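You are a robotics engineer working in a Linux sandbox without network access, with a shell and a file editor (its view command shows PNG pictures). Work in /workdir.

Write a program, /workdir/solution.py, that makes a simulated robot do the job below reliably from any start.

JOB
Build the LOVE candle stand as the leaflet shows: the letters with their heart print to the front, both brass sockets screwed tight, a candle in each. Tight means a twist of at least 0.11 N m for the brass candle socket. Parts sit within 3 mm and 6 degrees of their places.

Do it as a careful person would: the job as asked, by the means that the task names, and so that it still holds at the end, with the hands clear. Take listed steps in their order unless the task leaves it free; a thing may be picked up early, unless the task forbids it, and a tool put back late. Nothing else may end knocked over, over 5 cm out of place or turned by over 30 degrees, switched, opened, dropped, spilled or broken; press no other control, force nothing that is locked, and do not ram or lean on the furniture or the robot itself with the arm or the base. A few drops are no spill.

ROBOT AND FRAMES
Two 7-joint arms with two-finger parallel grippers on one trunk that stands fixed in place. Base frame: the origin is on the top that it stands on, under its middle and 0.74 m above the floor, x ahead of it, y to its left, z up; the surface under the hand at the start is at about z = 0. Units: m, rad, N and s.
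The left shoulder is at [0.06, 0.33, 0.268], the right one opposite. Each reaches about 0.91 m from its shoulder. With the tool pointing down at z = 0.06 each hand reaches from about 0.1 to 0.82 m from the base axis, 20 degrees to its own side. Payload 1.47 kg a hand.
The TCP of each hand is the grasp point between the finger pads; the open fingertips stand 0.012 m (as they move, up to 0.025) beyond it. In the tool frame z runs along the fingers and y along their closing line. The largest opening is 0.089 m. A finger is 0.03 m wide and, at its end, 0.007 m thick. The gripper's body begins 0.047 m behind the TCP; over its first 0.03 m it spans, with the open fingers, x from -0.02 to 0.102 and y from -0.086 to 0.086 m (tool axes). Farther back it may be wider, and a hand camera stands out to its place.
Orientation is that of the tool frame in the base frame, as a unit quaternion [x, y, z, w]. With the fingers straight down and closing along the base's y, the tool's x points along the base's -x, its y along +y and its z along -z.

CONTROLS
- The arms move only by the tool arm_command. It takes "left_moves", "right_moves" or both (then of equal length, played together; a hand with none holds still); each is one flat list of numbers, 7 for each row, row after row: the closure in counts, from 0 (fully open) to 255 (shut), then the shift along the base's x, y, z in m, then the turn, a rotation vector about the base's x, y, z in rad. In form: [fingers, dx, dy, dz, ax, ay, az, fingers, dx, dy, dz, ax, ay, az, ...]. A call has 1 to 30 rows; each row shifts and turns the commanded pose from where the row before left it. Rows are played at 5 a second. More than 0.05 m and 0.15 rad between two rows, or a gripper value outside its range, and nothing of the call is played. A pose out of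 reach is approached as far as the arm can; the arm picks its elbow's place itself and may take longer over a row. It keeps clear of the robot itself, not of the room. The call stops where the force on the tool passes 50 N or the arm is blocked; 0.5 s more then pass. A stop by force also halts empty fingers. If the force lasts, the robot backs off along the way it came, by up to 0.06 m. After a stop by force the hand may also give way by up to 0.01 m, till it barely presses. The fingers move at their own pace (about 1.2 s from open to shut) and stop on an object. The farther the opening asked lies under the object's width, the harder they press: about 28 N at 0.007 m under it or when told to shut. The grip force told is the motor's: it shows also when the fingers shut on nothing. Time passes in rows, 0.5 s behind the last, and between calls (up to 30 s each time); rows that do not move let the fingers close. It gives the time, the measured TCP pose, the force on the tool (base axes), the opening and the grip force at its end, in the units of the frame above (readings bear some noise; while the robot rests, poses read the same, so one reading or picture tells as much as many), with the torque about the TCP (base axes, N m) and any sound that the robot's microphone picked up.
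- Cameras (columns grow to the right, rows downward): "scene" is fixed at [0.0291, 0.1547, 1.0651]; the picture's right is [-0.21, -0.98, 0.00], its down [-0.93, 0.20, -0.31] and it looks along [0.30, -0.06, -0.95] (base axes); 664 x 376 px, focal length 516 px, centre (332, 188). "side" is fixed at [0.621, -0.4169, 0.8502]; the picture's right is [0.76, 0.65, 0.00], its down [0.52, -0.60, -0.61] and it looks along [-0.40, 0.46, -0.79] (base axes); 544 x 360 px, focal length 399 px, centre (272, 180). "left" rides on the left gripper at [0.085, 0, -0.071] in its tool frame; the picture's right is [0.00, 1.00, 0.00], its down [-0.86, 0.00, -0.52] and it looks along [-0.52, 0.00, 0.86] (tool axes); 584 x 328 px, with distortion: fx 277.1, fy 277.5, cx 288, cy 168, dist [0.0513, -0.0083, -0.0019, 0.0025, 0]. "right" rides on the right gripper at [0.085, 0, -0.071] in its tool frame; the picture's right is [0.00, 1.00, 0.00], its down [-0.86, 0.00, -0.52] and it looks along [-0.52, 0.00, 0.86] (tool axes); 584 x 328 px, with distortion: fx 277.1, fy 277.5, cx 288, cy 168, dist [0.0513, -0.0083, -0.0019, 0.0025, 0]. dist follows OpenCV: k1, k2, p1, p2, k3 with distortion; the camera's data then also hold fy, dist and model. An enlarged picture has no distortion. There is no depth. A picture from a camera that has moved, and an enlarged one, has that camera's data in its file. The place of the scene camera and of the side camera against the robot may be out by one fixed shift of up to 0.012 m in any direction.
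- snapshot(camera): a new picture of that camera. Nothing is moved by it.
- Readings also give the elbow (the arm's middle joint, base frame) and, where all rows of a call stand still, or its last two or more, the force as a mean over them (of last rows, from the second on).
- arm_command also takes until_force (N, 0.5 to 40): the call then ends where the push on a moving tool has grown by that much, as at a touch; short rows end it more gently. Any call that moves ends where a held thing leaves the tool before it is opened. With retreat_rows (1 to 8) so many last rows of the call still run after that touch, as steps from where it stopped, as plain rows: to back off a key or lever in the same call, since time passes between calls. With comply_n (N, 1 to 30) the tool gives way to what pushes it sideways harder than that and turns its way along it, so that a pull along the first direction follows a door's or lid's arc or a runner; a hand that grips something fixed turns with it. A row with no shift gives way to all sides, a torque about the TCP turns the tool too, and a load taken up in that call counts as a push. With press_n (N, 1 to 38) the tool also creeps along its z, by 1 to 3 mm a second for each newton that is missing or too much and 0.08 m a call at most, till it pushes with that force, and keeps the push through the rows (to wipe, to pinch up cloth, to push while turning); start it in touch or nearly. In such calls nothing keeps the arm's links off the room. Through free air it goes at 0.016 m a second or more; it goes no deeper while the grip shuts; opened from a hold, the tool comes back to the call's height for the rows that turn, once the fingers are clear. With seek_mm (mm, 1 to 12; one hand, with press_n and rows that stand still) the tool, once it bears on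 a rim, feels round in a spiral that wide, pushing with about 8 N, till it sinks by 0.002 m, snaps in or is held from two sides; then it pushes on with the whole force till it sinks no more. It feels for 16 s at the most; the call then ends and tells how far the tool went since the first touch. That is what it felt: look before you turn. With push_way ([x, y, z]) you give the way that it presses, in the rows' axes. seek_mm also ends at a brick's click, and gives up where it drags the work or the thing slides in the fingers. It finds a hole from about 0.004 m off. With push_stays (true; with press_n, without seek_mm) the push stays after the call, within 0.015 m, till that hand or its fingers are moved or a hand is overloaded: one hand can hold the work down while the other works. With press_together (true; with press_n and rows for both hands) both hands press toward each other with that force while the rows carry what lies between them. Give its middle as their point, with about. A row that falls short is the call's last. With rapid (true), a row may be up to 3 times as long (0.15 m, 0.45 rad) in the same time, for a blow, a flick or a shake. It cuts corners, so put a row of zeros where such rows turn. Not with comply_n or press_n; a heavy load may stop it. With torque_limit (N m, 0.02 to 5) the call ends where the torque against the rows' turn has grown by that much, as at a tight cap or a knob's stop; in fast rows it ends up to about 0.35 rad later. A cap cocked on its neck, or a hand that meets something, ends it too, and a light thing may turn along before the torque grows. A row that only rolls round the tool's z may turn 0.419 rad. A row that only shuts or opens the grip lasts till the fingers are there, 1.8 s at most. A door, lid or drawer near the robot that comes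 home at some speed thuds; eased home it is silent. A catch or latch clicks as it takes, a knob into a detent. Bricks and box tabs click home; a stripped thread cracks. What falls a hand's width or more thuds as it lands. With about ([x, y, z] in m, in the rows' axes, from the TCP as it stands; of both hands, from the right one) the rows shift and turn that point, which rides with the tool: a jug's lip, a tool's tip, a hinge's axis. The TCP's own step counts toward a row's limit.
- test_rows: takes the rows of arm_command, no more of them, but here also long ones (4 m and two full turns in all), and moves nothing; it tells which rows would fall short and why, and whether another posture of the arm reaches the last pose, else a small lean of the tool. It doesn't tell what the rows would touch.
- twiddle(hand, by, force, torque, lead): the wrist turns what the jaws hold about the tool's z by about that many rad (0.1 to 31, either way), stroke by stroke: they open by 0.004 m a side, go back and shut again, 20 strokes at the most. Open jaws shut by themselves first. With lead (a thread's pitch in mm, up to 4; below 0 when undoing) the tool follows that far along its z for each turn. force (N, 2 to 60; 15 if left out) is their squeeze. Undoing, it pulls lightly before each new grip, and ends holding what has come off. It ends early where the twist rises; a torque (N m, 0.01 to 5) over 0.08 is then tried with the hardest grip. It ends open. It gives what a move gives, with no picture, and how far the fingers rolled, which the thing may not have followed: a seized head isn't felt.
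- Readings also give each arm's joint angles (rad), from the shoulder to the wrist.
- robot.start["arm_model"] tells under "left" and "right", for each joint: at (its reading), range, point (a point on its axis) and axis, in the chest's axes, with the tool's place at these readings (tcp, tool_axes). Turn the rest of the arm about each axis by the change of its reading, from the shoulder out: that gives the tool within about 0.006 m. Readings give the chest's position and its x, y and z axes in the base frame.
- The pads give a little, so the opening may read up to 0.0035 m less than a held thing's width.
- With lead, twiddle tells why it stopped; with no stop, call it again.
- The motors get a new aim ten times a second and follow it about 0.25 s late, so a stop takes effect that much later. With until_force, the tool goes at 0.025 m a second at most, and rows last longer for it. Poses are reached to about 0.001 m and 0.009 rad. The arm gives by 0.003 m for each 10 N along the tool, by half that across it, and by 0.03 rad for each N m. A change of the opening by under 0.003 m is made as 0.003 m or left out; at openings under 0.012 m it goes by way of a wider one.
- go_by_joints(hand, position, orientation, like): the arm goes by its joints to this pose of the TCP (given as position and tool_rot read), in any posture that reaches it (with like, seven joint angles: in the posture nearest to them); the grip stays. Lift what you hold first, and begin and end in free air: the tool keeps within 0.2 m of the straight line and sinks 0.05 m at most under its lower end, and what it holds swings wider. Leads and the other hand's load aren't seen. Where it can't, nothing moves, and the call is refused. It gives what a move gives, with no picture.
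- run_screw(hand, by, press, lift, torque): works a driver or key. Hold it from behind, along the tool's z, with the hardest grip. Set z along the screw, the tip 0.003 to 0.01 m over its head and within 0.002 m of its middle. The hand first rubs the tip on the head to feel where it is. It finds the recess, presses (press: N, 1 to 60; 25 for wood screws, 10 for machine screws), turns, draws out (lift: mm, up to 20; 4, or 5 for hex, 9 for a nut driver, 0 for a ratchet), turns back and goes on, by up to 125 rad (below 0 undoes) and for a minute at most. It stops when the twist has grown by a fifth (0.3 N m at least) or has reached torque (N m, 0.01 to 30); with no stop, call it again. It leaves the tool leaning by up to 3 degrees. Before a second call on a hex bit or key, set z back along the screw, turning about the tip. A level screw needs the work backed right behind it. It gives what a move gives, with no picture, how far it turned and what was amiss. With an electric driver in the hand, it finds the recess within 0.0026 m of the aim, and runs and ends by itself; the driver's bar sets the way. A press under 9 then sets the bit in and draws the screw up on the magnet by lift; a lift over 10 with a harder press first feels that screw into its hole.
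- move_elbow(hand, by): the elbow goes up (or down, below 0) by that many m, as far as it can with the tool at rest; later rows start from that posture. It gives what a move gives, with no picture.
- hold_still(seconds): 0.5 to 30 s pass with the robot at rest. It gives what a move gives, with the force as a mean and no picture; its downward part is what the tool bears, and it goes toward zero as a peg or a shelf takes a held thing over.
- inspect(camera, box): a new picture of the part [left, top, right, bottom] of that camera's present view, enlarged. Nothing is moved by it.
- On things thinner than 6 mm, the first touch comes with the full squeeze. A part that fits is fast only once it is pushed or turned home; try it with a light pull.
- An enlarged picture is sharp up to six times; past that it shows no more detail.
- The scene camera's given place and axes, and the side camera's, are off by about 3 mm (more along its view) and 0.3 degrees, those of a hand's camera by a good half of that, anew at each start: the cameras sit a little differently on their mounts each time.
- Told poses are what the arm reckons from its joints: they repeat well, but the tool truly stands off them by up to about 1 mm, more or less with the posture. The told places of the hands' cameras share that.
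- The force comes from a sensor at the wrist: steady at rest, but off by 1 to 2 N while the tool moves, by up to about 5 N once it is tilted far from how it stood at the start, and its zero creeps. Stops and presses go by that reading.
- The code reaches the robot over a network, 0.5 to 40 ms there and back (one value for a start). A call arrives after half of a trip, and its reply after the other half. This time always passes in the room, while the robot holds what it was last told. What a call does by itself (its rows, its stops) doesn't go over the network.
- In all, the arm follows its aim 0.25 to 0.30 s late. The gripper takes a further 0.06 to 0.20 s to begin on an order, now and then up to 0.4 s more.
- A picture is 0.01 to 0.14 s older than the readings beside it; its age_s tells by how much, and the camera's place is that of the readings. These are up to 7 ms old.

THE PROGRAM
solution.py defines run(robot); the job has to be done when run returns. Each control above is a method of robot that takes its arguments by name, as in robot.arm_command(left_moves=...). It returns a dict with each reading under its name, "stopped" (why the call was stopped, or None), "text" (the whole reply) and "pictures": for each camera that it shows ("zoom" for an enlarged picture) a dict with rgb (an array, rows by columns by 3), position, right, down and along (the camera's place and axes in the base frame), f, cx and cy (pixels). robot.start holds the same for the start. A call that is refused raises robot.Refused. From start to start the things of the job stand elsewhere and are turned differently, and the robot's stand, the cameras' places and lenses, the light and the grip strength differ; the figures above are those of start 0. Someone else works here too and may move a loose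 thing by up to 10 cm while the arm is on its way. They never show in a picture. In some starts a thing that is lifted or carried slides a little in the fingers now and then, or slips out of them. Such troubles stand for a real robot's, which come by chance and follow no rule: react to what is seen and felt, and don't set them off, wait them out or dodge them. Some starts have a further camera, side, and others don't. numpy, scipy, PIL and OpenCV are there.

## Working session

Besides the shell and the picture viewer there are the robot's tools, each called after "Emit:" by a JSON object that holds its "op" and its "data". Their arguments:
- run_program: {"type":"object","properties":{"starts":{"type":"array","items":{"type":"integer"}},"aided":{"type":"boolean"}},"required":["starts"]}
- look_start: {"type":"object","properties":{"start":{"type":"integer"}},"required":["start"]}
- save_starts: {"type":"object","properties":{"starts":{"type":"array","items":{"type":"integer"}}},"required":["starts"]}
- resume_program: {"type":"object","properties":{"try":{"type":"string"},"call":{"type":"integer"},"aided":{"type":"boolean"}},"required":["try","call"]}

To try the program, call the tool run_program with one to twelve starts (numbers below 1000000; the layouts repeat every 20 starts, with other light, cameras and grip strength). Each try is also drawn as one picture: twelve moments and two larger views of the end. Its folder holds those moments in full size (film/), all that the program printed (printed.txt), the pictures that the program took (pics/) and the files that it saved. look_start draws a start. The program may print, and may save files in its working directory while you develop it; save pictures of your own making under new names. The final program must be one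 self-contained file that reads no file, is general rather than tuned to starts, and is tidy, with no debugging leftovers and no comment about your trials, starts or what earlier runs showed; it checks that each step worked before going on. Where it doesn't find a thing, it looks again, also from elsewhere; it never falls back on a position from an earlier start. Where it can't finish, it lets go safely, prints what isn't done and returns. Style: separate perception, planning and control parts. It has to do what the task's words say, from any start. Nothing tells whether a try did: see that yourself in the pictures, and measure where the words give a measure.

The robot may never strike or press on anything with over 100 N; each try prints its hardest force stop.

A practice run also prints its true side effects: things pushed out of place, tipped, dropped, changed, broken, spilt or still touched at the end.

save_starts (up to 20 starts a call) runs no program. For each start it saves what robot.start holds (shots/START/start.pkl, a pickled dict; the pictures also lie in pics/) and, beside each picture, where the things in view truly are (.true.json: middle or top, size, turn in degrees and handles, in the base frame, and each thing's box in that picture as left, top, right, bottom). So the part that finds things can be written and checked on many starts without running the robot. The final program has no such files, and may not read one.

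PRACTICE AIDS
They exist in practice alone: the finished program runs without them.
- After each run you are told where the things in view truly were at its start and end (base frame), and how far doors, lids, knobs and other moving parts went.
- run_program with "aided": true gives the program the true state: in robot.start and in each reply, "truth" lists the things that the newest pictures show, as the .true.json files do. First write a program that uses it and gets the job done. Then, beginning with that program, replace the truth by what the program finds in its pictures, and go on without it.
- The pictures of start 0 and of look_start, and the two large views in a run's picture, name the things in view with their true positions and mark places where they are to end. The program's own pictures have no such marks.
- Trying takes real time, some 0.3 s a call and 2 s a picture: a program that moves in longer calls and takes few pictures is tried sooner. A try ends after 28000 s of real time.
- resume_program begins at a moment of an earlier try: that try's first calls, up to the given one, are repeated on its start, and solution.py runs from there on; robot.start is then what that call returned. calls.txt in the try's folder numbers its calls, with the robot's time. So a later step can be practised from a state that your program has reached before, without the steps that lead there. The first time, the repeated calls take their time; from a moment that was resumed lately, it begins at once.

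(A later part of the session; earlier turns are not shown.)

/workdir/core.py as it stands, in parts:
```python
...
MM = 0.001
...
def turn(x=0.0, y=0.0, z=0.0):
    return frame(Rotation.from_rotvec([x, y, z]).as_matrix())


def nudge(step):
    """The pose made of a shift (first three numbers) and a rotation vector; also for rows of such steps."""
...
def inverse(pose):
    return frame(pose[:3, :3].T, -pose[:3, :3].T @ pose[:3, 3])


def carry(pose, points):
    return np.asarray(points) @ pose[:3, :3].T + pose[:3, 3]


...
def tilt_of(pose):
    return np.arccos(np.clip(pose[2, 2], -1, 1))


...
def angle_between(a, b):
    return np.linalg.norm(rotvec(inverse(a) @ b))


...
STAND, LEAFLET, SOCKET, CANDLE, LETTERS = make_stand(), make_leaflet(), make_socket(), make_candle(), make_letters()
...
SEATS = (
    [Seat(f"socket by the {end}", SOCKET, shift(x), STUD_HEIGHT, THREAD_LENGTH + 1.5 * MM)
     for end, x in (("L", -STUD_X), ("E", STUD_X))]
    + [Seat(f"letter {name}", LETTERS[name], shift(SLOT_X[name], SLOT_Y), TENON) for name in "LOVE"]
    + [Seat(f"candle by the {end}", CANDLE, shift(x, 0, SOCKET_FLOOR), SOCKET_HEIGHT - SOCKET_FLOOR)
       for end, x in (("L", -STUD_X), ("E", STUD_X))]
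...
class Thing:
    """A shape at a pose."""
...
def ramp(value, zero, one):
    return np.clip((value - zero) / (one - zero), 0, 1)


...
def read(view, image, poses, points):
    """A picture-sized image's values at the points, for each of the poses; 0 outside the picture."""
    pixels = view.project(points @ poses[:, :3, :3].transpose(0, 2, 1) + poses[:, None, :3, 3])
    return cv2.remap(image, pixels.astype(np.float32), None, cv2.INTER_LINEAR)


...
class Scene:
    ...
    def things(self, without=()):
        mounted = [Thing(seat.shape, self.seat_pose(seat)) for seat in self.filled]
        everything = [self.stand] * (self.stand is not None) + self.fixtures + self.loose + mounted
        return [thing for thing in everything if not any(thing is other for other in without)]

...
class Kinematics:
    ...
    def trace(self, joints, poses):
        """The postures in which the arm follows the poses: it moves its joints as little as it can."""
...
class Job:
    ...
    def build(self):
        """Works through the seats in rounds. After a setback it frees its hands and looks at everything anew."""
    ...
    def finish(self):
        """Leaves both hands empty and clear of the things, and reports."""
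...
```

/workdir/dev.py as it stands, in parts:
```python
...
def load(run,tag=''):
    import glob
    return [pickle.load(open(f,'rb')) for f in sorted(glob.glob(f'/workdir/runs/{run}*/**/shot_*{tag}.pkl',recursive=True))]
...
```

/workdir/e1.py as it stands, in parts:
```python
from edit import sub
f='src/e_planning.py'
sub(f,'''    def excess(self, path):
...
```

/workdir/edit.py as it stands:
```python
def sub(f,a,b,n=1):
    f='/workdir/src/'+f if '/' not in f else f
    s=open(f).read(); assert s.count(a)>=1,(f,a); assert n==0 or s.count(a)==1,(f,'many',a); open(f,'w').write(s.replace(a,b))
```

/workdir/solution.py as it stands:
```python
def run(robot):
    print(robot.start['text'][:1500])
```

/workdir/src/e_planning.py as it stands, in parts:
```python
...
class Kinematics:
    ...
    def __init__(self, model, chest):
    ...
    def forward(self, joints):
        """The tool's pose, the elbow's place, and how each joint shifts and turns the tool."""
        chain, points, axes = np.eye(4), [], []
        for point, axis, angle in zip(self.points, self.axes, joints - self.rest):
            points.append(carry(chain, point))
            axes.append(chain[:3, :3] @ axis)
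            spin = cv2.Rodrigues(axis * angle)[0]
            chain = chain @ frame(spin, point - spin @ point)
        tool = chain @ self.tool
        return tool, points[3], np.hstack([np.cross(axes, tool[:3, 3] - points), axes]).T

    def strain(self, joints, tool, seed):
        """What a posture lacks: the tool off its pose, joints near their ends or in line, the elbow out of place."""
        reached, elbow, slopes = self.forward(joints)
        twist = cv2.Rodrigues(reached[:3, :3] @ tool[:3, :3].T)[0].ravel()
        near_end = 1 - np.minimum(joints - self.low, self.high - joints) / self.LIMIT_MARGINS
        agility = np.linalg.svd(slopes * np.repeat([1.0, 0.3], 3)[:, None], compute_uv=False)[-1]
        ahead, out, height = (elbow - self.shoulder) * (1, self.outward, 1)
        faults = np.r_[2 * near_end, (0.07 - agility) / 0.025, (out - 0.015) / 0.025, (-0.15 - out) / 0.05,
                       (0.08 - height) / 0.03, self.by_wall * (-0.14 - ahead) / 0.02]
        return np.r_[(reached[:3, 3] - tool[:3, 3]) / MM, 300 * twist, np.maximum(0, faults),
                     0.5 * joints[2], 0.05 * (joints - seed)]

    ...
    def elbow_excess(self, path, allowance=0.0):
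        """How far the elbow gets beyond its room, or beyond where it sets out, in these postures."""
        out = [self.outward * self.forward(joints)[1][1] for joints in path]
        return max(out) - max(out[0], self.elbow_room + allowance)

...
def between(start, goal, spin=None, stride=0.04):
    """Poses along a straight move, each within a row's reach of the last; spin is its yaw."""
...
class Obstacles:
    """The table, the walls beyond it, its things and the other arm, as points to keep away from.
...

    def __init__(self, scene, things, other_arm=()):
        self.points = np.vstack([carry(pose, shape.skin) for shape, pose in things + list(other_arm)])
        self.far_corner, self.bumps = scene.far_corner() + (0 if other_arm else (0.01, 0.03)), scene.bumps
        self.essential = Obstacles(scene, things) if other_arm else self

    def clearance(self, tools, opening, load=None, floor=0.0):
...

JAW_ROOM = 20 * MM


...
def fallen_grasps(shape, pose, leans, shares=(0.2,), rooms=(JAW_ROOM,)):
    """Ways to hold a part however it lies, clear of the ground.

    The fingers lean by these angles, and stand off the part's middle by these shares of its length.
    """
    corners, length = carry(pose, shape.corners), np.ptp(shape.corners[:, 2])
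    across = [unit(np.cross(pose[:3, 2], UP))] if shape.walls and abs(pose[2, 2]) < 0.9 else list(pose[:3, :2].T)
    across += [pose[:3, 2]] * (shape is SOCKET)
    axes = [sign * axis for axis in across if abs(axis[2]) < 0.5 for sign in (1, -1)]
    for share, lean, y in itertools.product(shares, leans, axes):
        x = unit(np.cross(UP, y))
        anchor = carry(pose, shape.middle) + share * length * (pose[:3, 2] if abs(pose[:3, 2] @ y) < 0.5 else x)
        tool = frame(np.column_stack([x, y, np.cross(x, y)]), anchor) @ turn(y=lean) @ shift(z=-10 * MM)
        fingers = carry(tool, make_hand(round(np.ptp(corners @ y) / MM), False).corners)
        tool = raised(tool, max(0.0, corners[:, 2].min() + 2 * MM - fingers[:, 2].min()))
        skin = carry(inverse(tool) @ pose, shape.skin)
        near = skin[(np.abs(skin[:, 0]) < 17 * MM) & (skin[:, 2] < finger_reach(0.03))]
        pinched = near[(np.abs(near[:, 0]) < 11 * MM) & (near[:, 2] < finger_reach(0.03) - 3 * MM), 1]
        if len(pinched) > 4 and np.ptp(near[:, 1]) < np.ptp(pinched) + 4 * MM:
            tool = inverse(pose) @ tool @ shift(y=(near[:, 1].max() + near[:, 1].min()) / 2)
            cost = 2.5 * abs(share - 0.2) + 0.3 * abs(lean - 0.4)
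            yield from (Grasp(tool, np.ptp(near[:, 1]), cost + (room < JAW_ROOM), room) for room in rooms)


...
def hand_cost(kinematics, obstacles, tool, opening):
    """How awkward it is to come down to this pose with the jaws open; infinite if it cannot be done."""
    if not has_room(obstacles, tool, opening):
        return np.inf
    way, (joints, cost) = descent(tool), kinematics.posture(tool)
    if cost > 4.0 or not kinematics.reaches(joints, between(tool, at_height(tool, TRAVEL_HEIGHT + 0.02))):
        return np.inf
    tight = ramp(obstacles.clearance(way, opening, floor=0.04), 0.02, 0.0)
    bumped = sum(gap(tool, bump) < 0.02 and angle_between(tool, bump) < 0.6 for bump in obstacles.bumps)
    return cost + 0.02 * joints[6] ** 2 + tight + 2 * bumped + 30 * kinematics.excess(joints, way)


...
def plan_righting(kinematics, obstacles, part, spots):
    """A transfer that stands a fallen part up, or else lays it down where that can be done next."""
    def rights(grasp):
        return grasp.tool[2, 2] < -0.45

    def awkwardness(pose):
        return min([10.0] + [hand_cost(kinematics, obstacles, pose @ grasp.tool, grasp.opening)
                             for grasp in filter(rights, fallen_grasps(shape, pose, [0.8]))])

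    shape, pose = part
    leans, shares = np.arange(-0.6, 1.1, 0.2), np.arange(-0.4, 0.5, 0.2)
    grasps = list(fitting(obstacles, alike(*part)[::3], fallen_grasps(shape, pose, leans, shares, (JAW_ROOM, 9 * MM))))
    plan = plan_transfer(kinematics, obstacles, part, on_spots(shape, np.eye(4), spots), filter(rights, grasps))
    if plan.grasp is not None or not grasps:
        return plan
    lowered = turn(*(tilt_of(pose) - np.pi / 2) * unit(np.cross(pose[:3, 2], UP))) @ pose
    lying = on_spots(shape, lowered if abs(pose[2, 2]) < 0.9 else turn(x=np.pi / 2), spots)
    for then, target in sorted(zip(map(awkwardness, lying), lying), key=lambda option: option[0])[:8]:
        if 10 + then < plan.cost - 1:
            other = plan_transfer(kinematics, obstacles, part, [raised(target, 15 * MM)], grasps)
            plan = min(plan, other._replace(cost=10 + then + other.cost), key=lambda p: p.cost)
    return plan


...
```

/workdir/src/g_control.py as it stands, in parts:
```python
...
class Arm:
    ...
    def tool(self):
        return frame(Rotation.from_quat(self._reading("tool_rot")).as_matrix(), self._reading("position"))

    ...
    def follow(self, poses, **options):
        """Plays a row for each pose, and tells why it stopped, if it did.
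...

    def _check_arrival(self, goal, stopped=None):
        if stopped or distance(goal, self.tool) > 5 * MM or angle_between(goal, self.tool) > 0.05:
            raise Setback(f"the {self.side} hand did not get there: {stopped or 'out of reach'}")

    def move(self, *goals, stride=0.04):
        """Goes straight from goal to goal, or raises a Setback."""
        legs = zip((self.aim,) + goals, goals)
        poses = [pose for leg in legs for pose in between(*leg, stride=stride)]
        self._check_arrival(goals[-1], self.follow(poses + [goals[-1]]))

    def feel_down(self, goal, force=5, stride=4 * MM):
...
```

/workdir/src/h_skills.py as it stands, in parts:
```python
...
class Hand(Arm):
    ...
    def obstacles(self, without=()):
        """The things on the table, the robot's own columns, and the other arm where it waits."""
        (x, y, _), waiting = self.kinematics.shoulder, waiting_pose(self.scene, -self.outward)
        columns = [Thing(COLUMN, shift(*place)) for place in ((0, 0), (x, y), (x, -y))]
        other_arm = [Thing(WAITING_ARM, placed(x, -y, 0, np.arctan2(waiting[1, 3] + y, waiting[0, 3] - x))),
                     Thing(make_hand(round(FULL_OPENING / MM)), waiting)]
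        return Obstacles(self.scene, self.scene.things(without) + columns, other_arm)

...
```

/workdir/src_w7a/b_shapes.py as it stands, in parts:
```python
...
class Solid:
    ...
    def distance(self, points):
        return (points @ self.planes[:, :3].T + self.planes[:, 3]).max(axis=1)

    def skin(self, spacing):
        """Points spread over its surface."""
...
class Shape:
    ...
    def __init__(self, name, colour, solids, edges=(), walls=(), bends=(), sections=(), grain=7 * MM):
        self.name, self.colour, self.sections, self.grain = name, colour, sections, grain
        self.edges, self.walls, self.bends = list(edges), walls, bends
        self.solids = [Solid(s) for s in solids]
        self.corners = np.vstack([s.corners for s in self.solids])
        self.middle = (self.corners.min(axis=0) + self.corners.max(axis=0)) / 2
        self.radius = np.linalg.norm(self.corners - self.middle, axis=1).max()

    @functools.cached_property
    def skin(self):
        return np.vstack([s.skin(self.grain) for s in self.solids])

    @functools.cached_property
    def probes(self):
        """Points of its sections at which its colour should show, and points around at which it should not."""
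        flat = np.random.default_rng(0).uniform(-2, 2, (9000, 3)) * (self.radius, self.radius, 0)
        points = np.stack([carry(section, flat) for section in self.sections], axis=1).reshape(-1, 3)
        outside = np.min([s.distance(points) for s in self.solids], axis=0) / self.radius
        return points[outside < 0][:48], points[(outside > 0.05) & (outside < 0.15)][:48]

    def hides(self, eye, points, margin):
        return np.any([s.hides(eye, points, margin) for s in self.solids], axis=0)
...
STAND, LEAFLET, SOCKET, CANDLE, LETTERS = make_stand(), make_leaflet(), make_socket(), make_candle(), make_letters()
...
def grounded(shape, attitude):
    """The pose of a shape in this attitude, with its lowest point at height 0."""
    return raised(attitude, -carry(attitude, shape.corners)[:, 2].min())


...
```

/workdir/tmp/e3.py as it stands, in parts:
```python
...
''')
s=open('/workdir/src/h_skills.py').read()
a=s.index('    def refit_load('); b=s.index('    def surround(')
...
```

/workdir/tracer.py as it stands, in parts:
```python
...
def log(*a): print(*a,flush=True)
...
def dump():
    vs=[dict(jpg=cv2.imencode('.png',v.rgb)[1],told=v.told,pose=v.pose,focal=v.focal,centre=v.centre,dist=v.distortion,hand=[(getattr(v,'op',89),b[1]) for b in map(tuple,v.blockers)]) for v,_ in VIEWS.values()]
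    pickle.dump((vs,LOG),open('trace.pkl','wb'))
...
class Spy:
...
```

```bash
cd /workdir; cat shim_resume.py; grep -n " 62[0-9]\.\| 63[0-2]\." runs/035_start218/calls.txt | head; cat > e2.py <<'E'
from edit import sub
f='src/e_planning.py'
sub(f,'''        """The tool's pose, the elbow's place, and how each joint shifts and turns the tool."""''',
'''        """The tool's pose, the places of the elbow and the wrist, and how each joint shifts and turns the tool."""''')
sub(f,"return tool, points[3], np.hstack(","return tool, points[3:5], np.hstack(")
sub(f,"reached, elbow, slopes = self.forward(joints)","reached, (elbow, _), slopes = self.forward(joints)")
sub(f,"self.forward(joints)[1][1] for joints in path]","self.forward(joints)[1][0][1] for joints in path]")
sub(f,'''    def __init__(self, scene, things, other_arm=()):
        self.points = np.vstack([carry(pose, shape.skin) for shape, pose in things + list(other_arm)])
''','''    def __init__(self, scene, things, columns, other_arm=()):
        skins = [carry(pose, shape.skin) for shape, pose in things + columns + list(other_arm)]
        self.points, self.on_table = np.vstack(skins), np.vstack(skins[:len(things)])
''')
sub(f,'''        self.essential = Obstacles(scene, things) if other_arm else self
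''','''        self.essential = Obstacles(scene, things, columns) if other_arm else self

    def forearm_room(self, elbow, wrist):
        """The least distance from the line of a forearm to the table or a thing on it."""
        return min(wrist[2], *(np.linalg.norm(self.on_table - p, axis=1).min() for p in np.linspace(wrist, elbow, 6)))
''')
sub(f,'''        return np.inf
    tight = ramp(''','''        return np.inf
    if obstacles.forearm_room(*kinematics.forward(joints)[1]) < FOREARM_ROOM:
        return np.inf
    tight = ramp(''')
sub(f,"JAW_ROOM = 20 * MM\n","JAW_ROOM, FOREARM_ROOM = 20 * MM, 0.10\n")
sub(f,'''    The fingers lean by these angles, and stand off the part's middle by these shares of its length.
    """
''','''    The fingers lean by these angles, and stand off the part's middle by these shares of its length.
    Where the part widens toward a pad's rim it is a wedge, and may be squeezed out.
    """
''')
sub(f,"        skin = carry(inverse(tool) @ pose, shape.skin)\n","        skin = carry(inverse(tool) @ pose, shape.fine_skin)\n")
sub(f,'''        if len(pinched) > 4 and np.ptp(near[:, 1]) < np.ptp(pinched) + 4 * MM:
''','''        wedge = np.ptp(near[:, 1]) - np.ptp(pinched) if len(pinched) > 40 else np.inf
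        if wedge < 4 * MM:
''')
sub(f,"cost = 2.5 * abs(share - 0.2) + 0.3 * abs(lean - 0.4)","cost = 2.5 * abs(share - 0.2) + 0.3 * abs(lean - 0.4) + 2 * wedge / MM")
sub(f,"leans, shares = np.arange(-0.6, 1.1, 0.2), np.arange(-0.4, 0.5, 0.2)","leans, shares = np.arange(-0.6, 1.1, 0.2), (-0.4, -0.2, 0.0, 0.2, 0.35, 0.48)")
sub('src/b_shapes.py','''    @functools.cached_property
    def probes(self):''','''    @functools.cached_property
    def fine_skin(self):
        return np.vstack([self.corners] + [s.skin(2 * MM) for s in self.solids])

    @functools.cached_property
    def probes(self):''')
sub('src/h_skills.py',"self.scene.things(without) + columns, other_arm)","self.scene.things(without), columns, other_arm)")
sub('src/g_control.py','''    def _check_arrival(self, goal, stopped=None):
        if stopped or distance(goal, self.tool) > 5 * MM or angle_between(goal, self.tool) > 0.05:
            raise''','''    def _is_at(self, goal):
        return distance(goal, self.tool) < 5 * MM and angle_between(goal, self.tool) < 0.05

    def _check_arrival(self, goal, stopped=None):
        if stopped or not self._is_at(goal):
            raise''')
sub('src/g_control.py','''        self._check_arrival(goals[-1], self.follow(poses + [goals[-1]]))
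''','''        goal, stopped = goals[-1], self.follow(poses + [goals[-1]])
        if not stopped and not self._is_at(goal) and distance(goal, self.tool) < 0.02:
            stopped = self.follow(between(self.aim, goal, stride=stride) + [goal])
        self._check_arrival(goal, stopped)
''')
E
cp -r src src_w8a; python e2.py; sh build.sh; grep -n "forward(" *.py | grep -v "^core\|^fallback" | cut -c1-200
cat > t_g.py <<'E'
from data import *
np.set_printoptions(precision=1,suppress=True,linewidth=200)
for sh in list(LETTERS.values())+[SOCKET,CANDLE]:
    pose=grounded(sh,turn(x=np.pi/2))
    gs=sorted(fallen_grasps(sh,pose,np.arange(-0.6,1.1,0.2),(-0.4,-0.2,0.0,0.2,0.35,0.48)),key=lambda g:g.cost)
    print(sh.name,len(gs))
    for g in [g for g in gs if g.tool[2,2]<-0.45][:6]: print('  R',round(g.cost,2),g.tool[:3,3]*1e3,'lean',round(np.pi-tilt_of(pose@g.tool),1),'w',round(g.width*1e3,1))
    for g in gs[:2]: print('   ',round(g.cost,2),g.tool[:3,3]*1e3,'lean',round(np.pi-tilt_of(pose@g.tool),1),'w',round(g.width*1e3,1))
E
python t_g.py
```

```text
import sys; sys.path.insert(0,'/workdir')
import contextlib, tracer, pickle, core, numpy as np, traceback
from core import *
from show import trace, blk
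CASES={'029_start150':'E','029_start129':'O','029_start163':'socket'}
def go(robot):
    run=min(CASES,key=lambda r:abs(float(open(f'/workdir/runs/{r}/calls.txt').read().strip().split('\n')[-1].split()[1])-robot.start['time_s']))
    now=robot.start; spy=tracer.Spy(robot); spy.start=pickle.load(open(f'/workdir/shots/{run.split("start")[1]}/start.pkl','rb'))
    job=Job(spy); sc=job.scene; job.hands[0].readings.update({k:v for k,v in now.items() if k!='pictures'})
    V,L=trace(run); errs=[]
    for i in range(len(V)-1,0,-1):
        v=V[i]; E=inverse(v.told)@v.pose
        if not any(np.allclose(E,x,atol=1e-6) for x in errs): errs.append(E)
        if len(errs)==3: break
    cal=[l for l in open(f'/workdir/runs/{run}/log.txt') if l.startswith('   cal')]
    import re
    for h,ls in zip(job.hands,(cal[:2],cal[2:4])):
        l=max(ls,key=lambda l:float(l.split()[1][1:])); a,b=[np.array(x.split(),float) for x in re.findall(r'\[([^\]]*)\]',l)]
        h.mount_error=nudge(np.r_[a*MM,b]); h.calibrated=True; h.aim=h.tool
    e=[e for e in L if e['kind']=='fit' and e['shape']==CASES[run] and tilt_of(e['pose'])>0.3][-1]
    B=blk(e); sc.stand=[t for t in B if t.shape is STAND][0]; sc.fixtures=[t for t in B if t.shape in BOARDS+(LEAFLET,)]
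    sc.filled=[s for s in SEATS if any(sc.is_in(s,t) for t in B)]
    job.surveyor.survey(e['pose'][:3,3])
    if DRAG:
        part=[p for p in sc.loose if tilt_of(p.pose)>0.05][0]; h=job.hands[1]; d=plan_drag(h.kinematics,h.obstacles([part]),part)
        job.surveyor.make_room_for(h); print('== drag',(d.end-d.start)[:2,3],part.middle); place=h.drag(part,d); h.withdraw(); job.surveyor.sweep(part.shape,place)
    try:
        job.stand_up_fallen(); job.fill(job.undone()[0])
    except Setback as s: print('!!',s)
    job.finish()
DRAG=False
def run(robot):
    with open('log.txt','w') as f, contextlib.redirect_stdout(f):
        try: go(robot)
        except Exception: print(traceback.format_exc())
        tracer.dump()
    L=open('log.txt').read().split('\n')
    print('\n'.join([l[:130] for l in L if l.startswith(('!! DROP','!! SETB','== stand_aside','== drag','Not','Done','Traceback'))][:24]+[l[:160] for l in L[-3:]]))
421:421 620.8 s arm_command
422:422 620.8 s inspect
423:423 622.6 s arm_command
424:424 624.5 s arm_command
425:425 625.7 s arm_command
426:426 626.8 s arm_command
427:427 628.4 s arm_command
428:428 629.4 s arm_command
429:429 631.4 s arm_command
430:430 632.4 s arm_command
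e1.py:14:        short = max(distance(self.forward(posture)[0], pose) for posture, pose in zip(path[1:], poses))
e2.py:6:sub(f,"reached, elbow, slopes = self.forward(joints)","reached, (elbow, _), slopes = self.forward(joints)")
e2.py:7:sub(f,"self.forward(joints)[1][1] for joints in path]","self.forward(joints)[1][0][1] for joints in path]")
e2.py:23:    if obstacles.forearm_room(*kinematics.forward(joints)[1]) < FOREARM_ROOM:
t_2.py:11:    print('pitch',g.cost/.4,'head',round(np.degrees(heading_of(a))),round(np.degrees(heading_of(b))),'cost',round(hand_cost(k,ob,a,.032),2),round(hand_cost(k,ob,b,.032),2),qa.round(2),qb.rou
t_fake.py:9:        h=s.H[side]; K=h.kinematics; T,e,_=K.forward(q); s.elbow=max(s.elbow,K.by_wall*(e[1]-K.elbow_room))
t_ik.py:5:print(K['left'].low,K['left'].high); print(K['left'].forward(np.array([0,0,0,0,0,0,0.]))[1])
t_ik.py:12:            out.append(f'{c:5.2f} j3 {q[2]:5.2f} j4 {q[3]:.2f} elb {K[h].forward(q)[1][3].round(2)} camz {(T@shift(x=.085,z=-.071))[2,3]:.2f}')
t_lean.py:6:        T=shift(*P,0.06)@pointing_down(h)@turn(y=lean); q,c=K.posture(T); pts=K.forward(q)[1]
t_near.py:13:            path=K.trace(q,between(T,raised(T,0.16),stride=0.01)); E=[K.forward(j)[1][1] for j in path]
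t_plan.py:8:            R,P,A=K.forward(q); e=np.r_[T[:3,3]-R[:3,3],rotvec(T@inverse(R))]
t_plan.py:11:        out.append(K.forward(q)[1][3])
t_why.py:20:            o+=f' | h{np.degrees(heading_of(T)):.0f} c{c:.1f} cl{ob.clearance(way,g.width+JAW_ROOM)*1e3:.0f} {q} e{K.forward(q)[1][3]}'
tracer.py:84:                p=K.trace(self.joints,P)[-1]; d=np.linalg.norm(K.forward(p)[1]-K.forward(q)[1])
tracer.py:85:                if d>0.05: log('!! elbow repicked',self.side,self.joints.round(2),'pred',p.round(2),'got',q.round(2),K.forward(p)[1].round(2),K.forward(q)[1].round(2))
L 94
  R 0.06 [-14.5  23.4  52.7] lean 0.6 w 19.0
  R 0.12 [-14.5  22.7  54.3] lean 0.8 w 19.0
  R 0.18 [-14.5  21.   55.5] lean 1.0 w 19.0
  R 0.3 [-14.5  23.4  52.7] lean 0.6 w 19.0
  R 0.43 [-14.5  23.4  65.2] lean 0.6 w 19.0
  R 0.49 [-14.5  22.7  66.7] lean 0.8 w 19.0
    0.0 [-14.5  22.9  51. ] lean 0.4 w 19.0
    0.0 [-14.5  22.9  43.2] lean 0.4 w 19.0
O 94
  R 0.06 [-0.  22.9 52.7] lean 0.6 w 52.0
  R 0.12 [-0.  22.3 54.3] lean 0.8 w 52.0
  R 0.18 [-0.  20.7 55.5] lean 1.0 w 52.0
  R 0.3 [-0.  22.9 52.7] lean 0.6 w 52.0
  R 0.43 [-0.  22.9 65.2] lean 0.6 w 52.0
  R 0.49 [-0.  22.3 66.7] lean 0.8 w 52.0
    0.0 [-0.  22.4 51. ] lean 0.4 w 52.0
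    0.0 [-0.  22.4 43.2] lean 0.4 w 52.0
V 104
  R 0.76 [ 0.  22.9 76. ] lean 0.6 w 52.0
  R 0.82 [ 0.  22.3 77.5] lean 0.8 w 52.0
  R 0.88 [ 0.  20.7 78.8] lean 1.0 w 52.0
  R 1.0 [ 0.  22.9 76. ] lean 0.6 w 52.0
  R 4.98 [ 0.  22.9 36.1] lean 0.6 w 40.9
  R 5.22 [ 0.  22.9 36.1] lean 0.6 w 40.9
    0.37 [ 0.  22.4 55.7] lean 0.4 w 52.0
    0.43 [ 0.  20.8 57.6] lean 0.2 w 52.0
E 87
  R 0.43 [-0.  23.4 65.2] lean 0.6 w 48.0
  R 0.49 [-0.  22.7 66.7] lean 0.8 w 48.0
  R 0.56 [ 0. 21. 68.] lean 1.0 w 48.0
  R 0.56 [-4.  23.4 36.1] lean 0.6 w 40.0
  R 0.62 [-4.  22.7 37.7] lean 0.8 w 40.0
  R 0.67 [-0.  23.4 65.2] lean 0.6 w 48.0
    0.0 [-0.  22.9 43.2] lean 0.4 w 48.0
    0.06 [-0.  21.4 49.1] lean 0.2 w 48.0
socket 216
  R 0.06 [ 0.  15.9 29.4] lean 0.6 w 29.8
  R 0.12 [ 0. 15. 31.] lean 0.8 w 29.8
  R 0.18 [ 0.  13.  32.2] lean 1.0 w 29.8
  R 0.3 [ 0.  15.9 29.4] lean 0.6 w 29.8
  R 0.43 [ 0.  15.9 34.5] lean 0.6 w 29.8
  R 0.49 [ 0.  15.  36.1] lean 0.8 w 29.8
    0.0 [ 0.  15.7 19.9] lean 0.4 w 29.8
    0.0 [ 0.  15.7 27.7] lean 0.4 w 29.8
candle 98
  R 0.06 [-0.  20.6 88.9] lean 0.6 w 20.8
  R 0.12 [-0.  19.7 90.5] lean 0.8 w 20.8
  R 0.18 [-0.  17.6 91.7] lean 1.0 w 20.8
  R 0.3 [-0.  20.6 88.9] lean 0.6 w 20.8
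  R 0.49 [  0.   19.7 108.3] lean 0.8 w 21.0
  R 0.55 [  0.   17.6 109.6] lean 1.0 w 21.0
    0.0 [ 0.  20.3 79.4] lean 0.4 w 20.8
    0.0 [-0.  20.3 87.2] lean 0.4 w 20.8
```

```bash
cd /workdir; sed -i 's/T,e,_=K.forward(q); s.elbow/T,(e,_),_=K.forward(q); s.elbow/' t_fake.py; sed -i 's/K.forward(p)\[1\]/K.forward(p)[1][0]/g; s/K.forward(q)\[1\]/K.forward(q)[1][0]/g' tracer.py
cat > shim_resume2.py <<'E'
import sys; sys.path.insert(0,'/workdir')
import contextlib, tracer, pickle, core, numpy as np, traceback, re, json
from core import *
from show import trace
def go(robot):
    run,k,upto=json.load(open('/workdir/resume.json'))
    now=robot.start; spy=tracer.Spy(robot); spy.start=pickle.load(open(f'/workdir/shots/{run.split("start")[1]}/start.pkl','rb'))
    job=Job(spy); sc=job.scene; job.hands[0].readings.update({k:v for k,v in now.items() if k!='pictures'})
    V,L=trace(run)
    cal=[l for l in open(f'/workdir/runs/{run}/log.txt') if l.startswith('   cal')]
    for h,ls in zip(job.hands,(cal[:2],cal[2:4])):
        l=max(ls,key=lambda l:float(l.split()[1][1:])); a,b=[np.array(x.split(),float) for x in re.findall(r'\[([^\]]*)\]',l)]
        h.mount_error=nudge(np.r_[a*MM,b]); h.calibrated=True; h.aim=h.tool
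    sc.stand=Thing(STAND,[e for e in L if e['kind']=='fit' and e['shape']=='stand'][-1]['pose']); sc.filled=list(SEATS[:k])
    job.undone=lambda:[s for s in SEATS[:upto] if s not in sc.filled]
    job.build(); job.finish()
def run(robot):
    with open('log.txt','w') as f, contextlib.redirect_stdout(f):
        try: go(robot)
        except Exception: print(traceback.format_exc())
        tracer.dump()
    L=open('log.txt').read().split('\n')
    print('\n'.join([l[:130] for l in L if l.startswith(('!! DROP','!! SETB','!! |','== stand_aside','== drag','Not','Done','Traceback'))][:24]+[l[:160] for l in L[-3:]]))
E
echo '["035_start218",4,5]' > resume.json; cp shim_resume2.py solution.py; ls shots | tr '\n' ' '; (timeout 2500 python t_right.py 0 40 > tmp/r8.txt 2>&1 &)
```

```text
0 1 10 11 12 129 13 14 15 150 16 163 17 18 19 2 3 4 5 6 7 8 9 
```

Emit:
{"op": "save_starts", "data": {"starts": [218]}}

```text
shots/218: start.pkl, pics/000_scene.true.json, pics/000_right.true.json, pics/000_left.true.json, pics/000_side.true.json
```

Emit:
{"op": "resume_program", "data": {"try": "035_start218", "call": 428, "aided": true}}

```text
start 218: the program ran to its end; ended at 1169 s after 268 calls; force stops 0; side effects: none; picture: runs/038_start218/film.png
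truly, at the start (base frame, m): letter stand middle [0.284, 0.014, 0.017], turned -95.0 degrees; block letter l middle [0.35, 0.26, 0.045], turned -90.0 degrees; block letter o middle [0.24, 0.259, 0.045], turned -90.0 degrees; block letter v middle [0.35, 0.36, 0.045], turned -90.0 degrees; block letter e middle [0.24, 0.36, 0.045], turned -90.0 degrees; battery taper candle middle [0.379, -0.293, 0.063], turned -119.0 degrees; battery taper candle middle [0.335, -0.372, 0.063], turned -119.0 degrees; brass candle socket middle [0.285, -0.261, 0.032], turned -22.0 degrees; brass candle socket middle [0.264, -0.336, 0.032], turned 30.0 degrees; leaflet middle [0.56, 0.016, 0.133], turned -92.0 degrees; letter board middle [0.295, 0.31, 0.008], turned -90.0 degrees; candle board middle [0.314, -0.308, 0.008], turned -119.0 degrees
truly, at the end (base frame, m): letter stand middle [0.285, 0.015, 0.017], turned -95.0 degrees; block letter l middle [0.3, 0.101, 0.057], turned -95.0 degrees; block letter o middle [0.295, 0.043, 0.057], turned -95.0 degrees; block letter v middle [0.29, -0.014, 0.057], turned -95.0 degrees; block letter e middle [0.24, 0.359, 0.045], turned -90.0 degrees; battery taper candle middle [0.379, -0.293, 0.063], turned -119.0 degrees; battery taper candle middle [0.335, -0.372, 0.063], turned -119.0 degrees; brass candle socket middle [0.298, 0.165, 0.044], turned -106.0 degrees; brass candle socket middle [0.272, -0.134, 0.044], turned 2.0 degrees; candle board middle [0.314, -0.308, 0.008], turned -119.0 degrees; letter board middle [0.295, 0.309, 0.008], turned -90.0 degrees
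== stand_aside t1034 
== stand_aside t1094 
Done.
 go_by_joints t1169 r tool(420.0 -383.9 299.9 h-180) w88.8 ey-0.34 j4 2.21  True
Done.
```

```bash
cd /workdir; f=runs/038_start218/log.txt; grep -v "steady_twist\|fit#.*\(socket\|stand\| L \| O \)\|search#.*\(board\|leaflet\|stand\|candle\| E \)\|posture off\|go_by" $f | cut -c1-170 | tail -62; cat tmp/r8.txt | cut -c1-200; pgrep -af t_right
```

```text
 feel_down t1069 r tool(410.1 9.2 28.0 h-84) w72.0 ey-0.23 j4 2.30  False
 take_fallen t1071 r tool(409.6 8.7 28.4 h-84) w52.1 ey-0.24 j4 2.31 load(401.9 84.8 5.6 y5.9 t89.8) 
 lift t1073 r tool(410.2 9.0 53.9 h-84) w52.1 ey-0.25 j4 2.33 load(402.5 85.1 31.1 y5.9 t89.8) 
 feel_down t1081 r tool(379.6 -126.9 98.0 h-90) w52.1 ey-0.18 j4 1.94 load(379.6 -149.2 21.4 y-0.1 t0.2) False
 feel_down t1083 r tool(379.6 -126.6 87.9 h-90) w52.1 ey-0.18 j4 1.94 load(379.6 -148.9 11.3 y-0.1 t0.2) True
 let_go t1086 r tool(379.5 -126.3 123.8 h-90) w68.9 ey-0.19 j4 1.93  
 set_down t1086 r tool(379.5 -126.3 123.8 h-90) w68.9 ey-0.19 j4 1.93  
 withdraw t1088 r tool(379.6 -126.9 199.4 h-90) w68.9 ey-0.22 j4 1.88  
   search#45 V 13s s0.90(378.8 -148.9 11.4 y179.8 t0.3) s0.90(378.8 -148.9 11.4 y179.8 t0.2) s0.90(378.8 -148.9 11.4 y-0.2 t0.2)
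   fit#46 V s0.89 (378.7 -148.9 11.4 y179.7 t0.2) d [-0.1 -0.1 -0. ] [ 0.1  0.  -0. ]
== examine t1094 
== sweep t1094 V
== stand_aside t1094 
   fit#47 V s0.95 (379.0 -148.8 11.4 y179.4 t0.0) d [ 0.2  0.1 -0. ] [ 0.   0.  -0.3]
   fit#48 V s1.00 (378.5 -148.3 11.4 y179.4 t0.0) d [-0.5  0.5 -0. ] [0. 0. 0.]
 feel_down t1120 r tool(378.1 -148.6 51.6 h179) w31.9 ey-0.30 j4 2.62  False
   fit#49 V s0.92 (378.4 -148.3 11.4 y179.7 t0.0) d [-0.1  0.1 -0. ] [0.  0.  0.2]
    true in hand letter v [ 0.6 -0.5  9.3] est [-0.  -0.3  9.2] {'size': [0.052, 0.012, 0.083], 'tilt': 0}
   fit#50 V s0.87 (378.4 -148.3 11.6 y179.7 t0.0) d [ 0.   0.1 -0. ] [-0.  0. -0.]
 take t1126 r tool(378.4 -148.5 51.3 h179) w12.0 ey-0.30 j4 2.62 load(378.4 -148.3 11.6 y179.7 t0.0) 
 lift t1128 r tool(378.4 -148.6 76.3 h179) w12.0 ey-0.31 j4 2.61 load(378.4 -148.4 36.6 y179.7 t0.0) 
    true in hand letter v [ 0.  -0.4 15.8] est [0.  0.4 9.4] {'size': [0.052, 0.012, 0.083], 'tilt': 0}
   fit#51 V s0.74 (291.8 -15.1 97.9 y-94.8 t0.2) d [-0. -0. -0.] [-0.1  0.  -0. ]
    true in hand letter v [ 0.  -0.4 15.8] est [0.  0.5 9.4] {'size': [0.052, 0.012, 0.083], 'tilt': 0}
 feel_down t1136 r tool(290.5 -14.6 83.4 h-95) w12.0 ey-0.29 j4 2.52 load(291.1 -14.7 43.5 y-94.8 t0.2) False
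 carry_to t1136 r tool(290.5 -14.6 83.4 h-95) w12.0 ey-0.29 j4 2.52 load(291.1 -14.7 43.5 y-94.8 t0.2) 
    true in hand letter v [ 0.7  0.4 15.4] est [0.1 0.5 9. ] {'size': [0.052, 0.012, 0.083], 'tilt': 0}
   fit#53 V s0.59 (291.3 -14.6 43.9 y-94.8 t0.2) d [ 0.   0.2 -0. ] [-0. -0.  0.]
 feel_down t1141 r tool(290.2 -15.0 72.7 h-95) w12.0 ey-0.28 j4 2.52 load(290.6 -14.7 33.2 y-94.8 t0.5) True
 lower t1141 r tool(290.2 -15.0 72.7 h-95) w12.0 ey-0.28 j4 2.52 load(290.6 -14.7 33.2 y-94.8 t0.5) 0.006210506439990288
 feel_down t1148 r tool(303.3 -16.0 84.4 h-95) w12.0 ey-0.29 j4 2.49 load(303.8 -16.1 44.9 y-94.9 t0.3) True
 lower t1148 r tool(303.3 -16.0 84.4 h-95) w12.0 ey-0.29 j4 2.49 load(303.8 -16.1 44.9 y-94.9 t0.3) 0.01791168133747877
    true in hand letter v [ 0.2 -0.1 15.4] est [ 0.1  1.  15.8] {'size': [0.052, 0.012, 0.083], 'tilt': 0}
   fit#55 V s0.55 (303.2 -20.5 45.5 y-94.9 t8.3) d [ 0.1 -0.2  0. ] [0.4 5.7 0.2]
   fit#56 V s0.53 (303.6 -20.6 45.5 y-94.7 t7.6) d [-0.3 -0.2  0. ] [-0.3  4.2 -0.1]
   fit#57 V s0.59 (303.1 -20.6 45.4 y-94.9 t7.0) d [-0.8 -0.3 -0. ] [0.4 2.5 0.1]
   fit#58 V s0.60 (303.7 -20.8 45.3 y-94.7 t6.0) d [-1.4 -0.1 -0.1] [-0.4  1.1 -0.1]
   fit#59 V s1.00 (303.8 -16.9 44.7 y-94.8 t1.5) d [ 0.  -0.2  0. ] [-0.1  3.4 -0. ]
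   fit#60 V s1.00 (303.8 -17.0 44.5 y-94.8 t1.4) d [-0.1 -0.2 -0. ] [-0.1  1.2 -0. ]
   fit#61 V s1.00 (303.7 -17.2 44.2 y-94.8 t1.4) d [-0.3 -0.2 -0.1] [-0.1 -1.1 -0. ]
   fit#62 V s1.00 (303.8 -17.0 44.5 y-94.8 t1.2) d [-0.3 -0.2 -0.1] [-0.1 -3.2 -0. ]
   fit#63 V s1.00 (303.8 -16.8 44.8 y-94.8 t0.9) d [-0.2 -0.2 -0.2] [-0.1 -5.2 -0. ]
   fit#64 V s0.58 (304.1 -11.6 44.9 y-94.8 t5.3) d [ 1.7 -0.2  0.1] [ 0.1 -1.3 -0. ]
   fit#65 V s0.46 (304.3 -11.0 45.3 y-94.9 t8.0) d [ 0.9 -0.1  0.1] [ 0.2 -0.8 -0. ]
   fit#66 V s0.44 (304.5 -10.4 45.7 y-94.9 t10.5) d [0.2 0.  0. ] [ 0.2 -0.7 -0. ]
   fit#67 V s0.42 (304.6 -9.7 46.0 y-94.8 t12.9) d [-0.3  0.  -0. ] [ 0.1 -0.6 -0. ]
 gauge t1149 r tool(303.1 -16.1 90.4 h-95) w12.0 ey-0.29 j4 2.48 load(303.8 -16.8 44.8 y-94.8 t0.9) 
    true in hand letter v [ 0.2 -0.1 15.4] est [-0.   0.8 15.2] {'size': [0.052, 0.012, 0.083], 'tilt': 0}
   fit#68 V s0.97 (303.7 -16.8 44.7 y-94.8 t0.9) d [ 0. -0. -0.] [0. 0. 0.]
 feel_down t1154 r tool(289.9 -15.0 72.7 h-95) w12.0 ey-0.28 j4 2.54 load(290.8 -15.0 27.0 y-94.9 t0.1) True
 lower t1154 r tool(289.9 -15.0 72.7 h-95) w12.0 ey-0.28 j4 2.54 load(290.8 -15.0 27.0 y-94.9 t0.1) 3.0850242611447226e-05
 put_in t1154 r tool(289.9 -15.0 72.7 h-95) w12.0 ey-0.28 j4 2.54 load(290.8 -15.0 27.0 y-94.9 t0.1) 
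 let_go t1157 r tool(289.5 -15.0 139.8 h-95) w28.3 ey-0.32 j4 2.48  
   fit#70 V s0.92 (290.5 -15.1 26.7 y-95.2 t0.1) d [-0.2 -0.2 -0.3] [ 0.1 -0.1 -0.4]
 check_seat t1157 r tool(289.5 -15.0 139.8 h-95) w28.3 ey-0.32 j4 2.48  
== fill t1157 letter V
   fit#80 V s0.89 (290.6 -14.8 27.0 y-95.1 t0.3) d [-0.2 -0.4 -0. ] [ 0.  -0.3 -0.1]
   fit#81 E s0.08 (286.8 -72.8 26.5 y-95.1 t1.1) d [-0.   0.9 -0.5] [-1.1  0.1 -0.2]
== review_seats t1166 
 withdraw t1166 l tool(420.6 413.6 300.0 h-180) w88.8 ey0.34 j4 2.20  
 withdraw t1166 r tool(351.3 36.7 239.5 h-162) w88.8 ey-0.29 j4 2.01  
Done.
0 lay17 E [0.35 0.23 0.02] t90 | l c0.6 lean0.6 w48+20 t0 | fill l 0.7 17s
1 lay9 V [ 0.23 -0.02  0.03] t90 | r c5.1 lean0.6 w52+20 t0 | fill l 0.3 16s
2 lay16 L [0.42 0.06 0.03] t90 | l c10.3 lean0.2 w19+20 t90 | r c0.4 lean0.6 w19+20 t0 | fill l 0.1 42s
3 lay16 socket [ 0.34 -0.26  0.03] t90 | r c10.6 lean0.0 w34+20 t90 | r c0.3 lean1.0 w30+20 t0 | fill r 0.6 41s
4 lay14 candle [ 0.25 -0.39  0.03] t90 | l c0.6 lean0.6 w21+20 t0 | fill l 0.2 21s
5 lay13 candle [ 0.29 -0.32  0.03] t90 | r c0.6 lean0.6 w21+20 t0 | fill r 0.3 20s
6 lay8 V [0.2  0.27 0.02] t90 | r c18.8 lean0.2 w30+20 t90 | r c1.4 lean0.6 w52+20 t0 | fill r 0.4 46s
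7 lay18 E [ 0.27 -0.08  0.03] t90 | l c20.9 lean0.2 w48+20 t90 | r c20.2 lean0.0 w48+20 t90 | r c20.2 lean0.0 w48+20 t90 | r c20.2 lean0.0 w48+20 t90 | r c20.2 lean0.0 w48+20 t90 47s
8 lay14 L [0.15 0.05 0.04] t180 | drag r -3.8 [20.  0.] | drag r -3.8 [-18.   8.] | drag r -3.8 [-14.  14.] | drag r -3.8 [-8. 18.] | drag r -3.8 [-8. 18.] 114s
9 lay8 candle [0.21 0.11 0.04] t90 | drag r -3.3 [-40.   0.] | l c2.5 lean0.6 w21+20 t0 | fill r 0.6 34s
10 lay15 candle [ 0.4  -0.49  0.03] t90 | r c1.7 lean0.8 w21+20 t0 | fill l 0.0 53s
11 lay2 socket [ 0.28 -0.57  0.01] t90 | r c7.0 lean1.0 w30+9 t0 | fill r 0.1 57s
12 lay12 L [0.34 0.01 0.03] t90 | l c0.5 lean0.6 w19+20 t0 | fill l 0.5 9s
13 lay17 candle [ 0.44 -0.23  0.01] t90 | r c0.2 lean0.6 w21+20 t0 | fill l 0.0 13s
14 lay3 candle [ 0.21 -0.31  0.03] t90 | r c0.8 lean1.0 w21+20 t0 | fill r 0.5 20s
15 lay18 E [ 0.36 -0.03  0.04] t180 | drag l -3.8 [20.  0.] | drag r -3.8 [20.  0.] | drag l -3.8 [ 0. 20.] | drag l -3.8 [ 0. 20.] | drag r -3.8 [ 8. 18.] 106s
16 lay10 V [0.25 0.37 0.03] t79 | l c13.0 lean0.4 w12+20 t90 | r c0.6 lean0.8 w12+20 t0 | fill r 0.8 63s
17 lay14 candle [ 0.26 -0.44  0.03] t90 | r c0.3 lean0.6 w21+20 t0 | fill l 0.2 18s
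18 lay17 O [ 0.33 -0.07  0.03] t90 | r c0.7 lean0.8 w52+20 t0 | fill l 0.1 22s
19 lay11 O [ 0.27 -0.06  0.03] t90 | l c3.2 lean0.6 w52+9 t0 | fill r 0.5 8s
20 lay17 L [0.18 0.01 0.02] t118 | l c10.3 lean0.0 w12+20 t90 | l c0.3 lean0.8 w12+20 t0 | fill l 0.5 67s
21 lay6 candle [0.29 0.02 0.01] t90 | r c0.5 lean0.6 w21+20 t0 | fill r 0.3 19s
22 lay15 L [0.3  0.04 0.03] t90 | r c0.3 lean0.8 w19+20 t0 | fill l 0.0 14s
23 lay0 E [0.44 0.48 0.06] t180 | l c20.6 lean1.0 w48+20 t90 | l c12.6 lean0.6 w48+20 t0 | fill r 0.4 77s
24 lay7 L [0.3  0.28 0.04] t180 | l c11.6 lean0.4 w48+20 t90 | l c0.3 lean0.8 w19+20 t0 | fill r 0.0 48s
25 lay10 socket [ 0.28 -0.59  0.02] t180 | r c16.9 lean1.0 w30+20 t90 | r c0.4 lean1.0 w30+20 t0 | fill r 0.5 109s
26 lay17 O [0.38 0.27 0.02] t90 | l c12.3 lean0.4 w52+20 t90 | l c0.4 lean0.8 w52+20 t0 | fill r 0.8 46s
27 lay0 E [0.33 0.38 0.04] t90 | l c1.5 lean0.6 w12+20 t0 | fill r 0.7 24s
28 lay13 candle [ 0.3  -0.42  0.03] t90 | r c11.7 lean0.0 w21+20 t90 | l c3.3 lean0.8 w21+20 t0 | fill l 0.4 124s
29 lay18 socket [ 0.24 -0.02  0.04] t180 | l c10.5 lean1.0 w30+20 t90 | l c0.5 lean0.6 w30+20 t0 | fill r 0.1 104s
30 lay2 socket [ 0.27 -0.31  0.03] t90 | r c10.9 lean0.2 w30+20 t90 | l c1.5 lean1.0 w30+20 t0 | fill l 0.1 66s
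31 lay10 candle [ 0.42 -0.37  0.03] t90 | r c0.4 lean0.6 w21+20 t0 | fill r 0.3 27s
32 lay17 socket [ 0.31 -0.24  0.01] t90 | r c10.5 lean0.0 w34+20 t90 | l c2.1 lean1.0 w30+20 t0 | fill l 0.6 39s
33 lay17 O [0.26 0.02 0.03] t90 | r c1.2 lean0.6 w12+20 t0 | fill l 0.3 35s
34 lay1 socket [0.45 0.07 0.01] t90 | l c0.7 lean1.0 w30+20 t0 | fill l 0.1 15s
35 lay2 L [0.36 0.17 0.02] t90 | l c1.2 lean0.6 w19+20 t0 | fill l 0.3 10s
36 lay7 socket [ 0.35 -0.18  0.03] t90 | r c1.2 lean1.0 w30+20 t0 | fill r 0.8 27s
37 lay3 E [0.27 0.46 0.02] t90 | l c0.7 lean0.6 w48+20 t0 | fill l 0.4 25s
38 lay4 O [0.18 0.18 0.04] t180 | drag l -2.9 [-60.   0.] | drag r -3.4 [-14.  14.] | drag r -3.3 [-8. 18.] | l c13.3 lean1.0 w52+20 t90 | r c0.6 lean0.6 w52+20 t0 | fill r 0.8 306s
39 lay19 V [0.36 0.27 0.03] t79 | l c0.3 lean0.6 w12+20 t0 | fill r 1.3 29s
```

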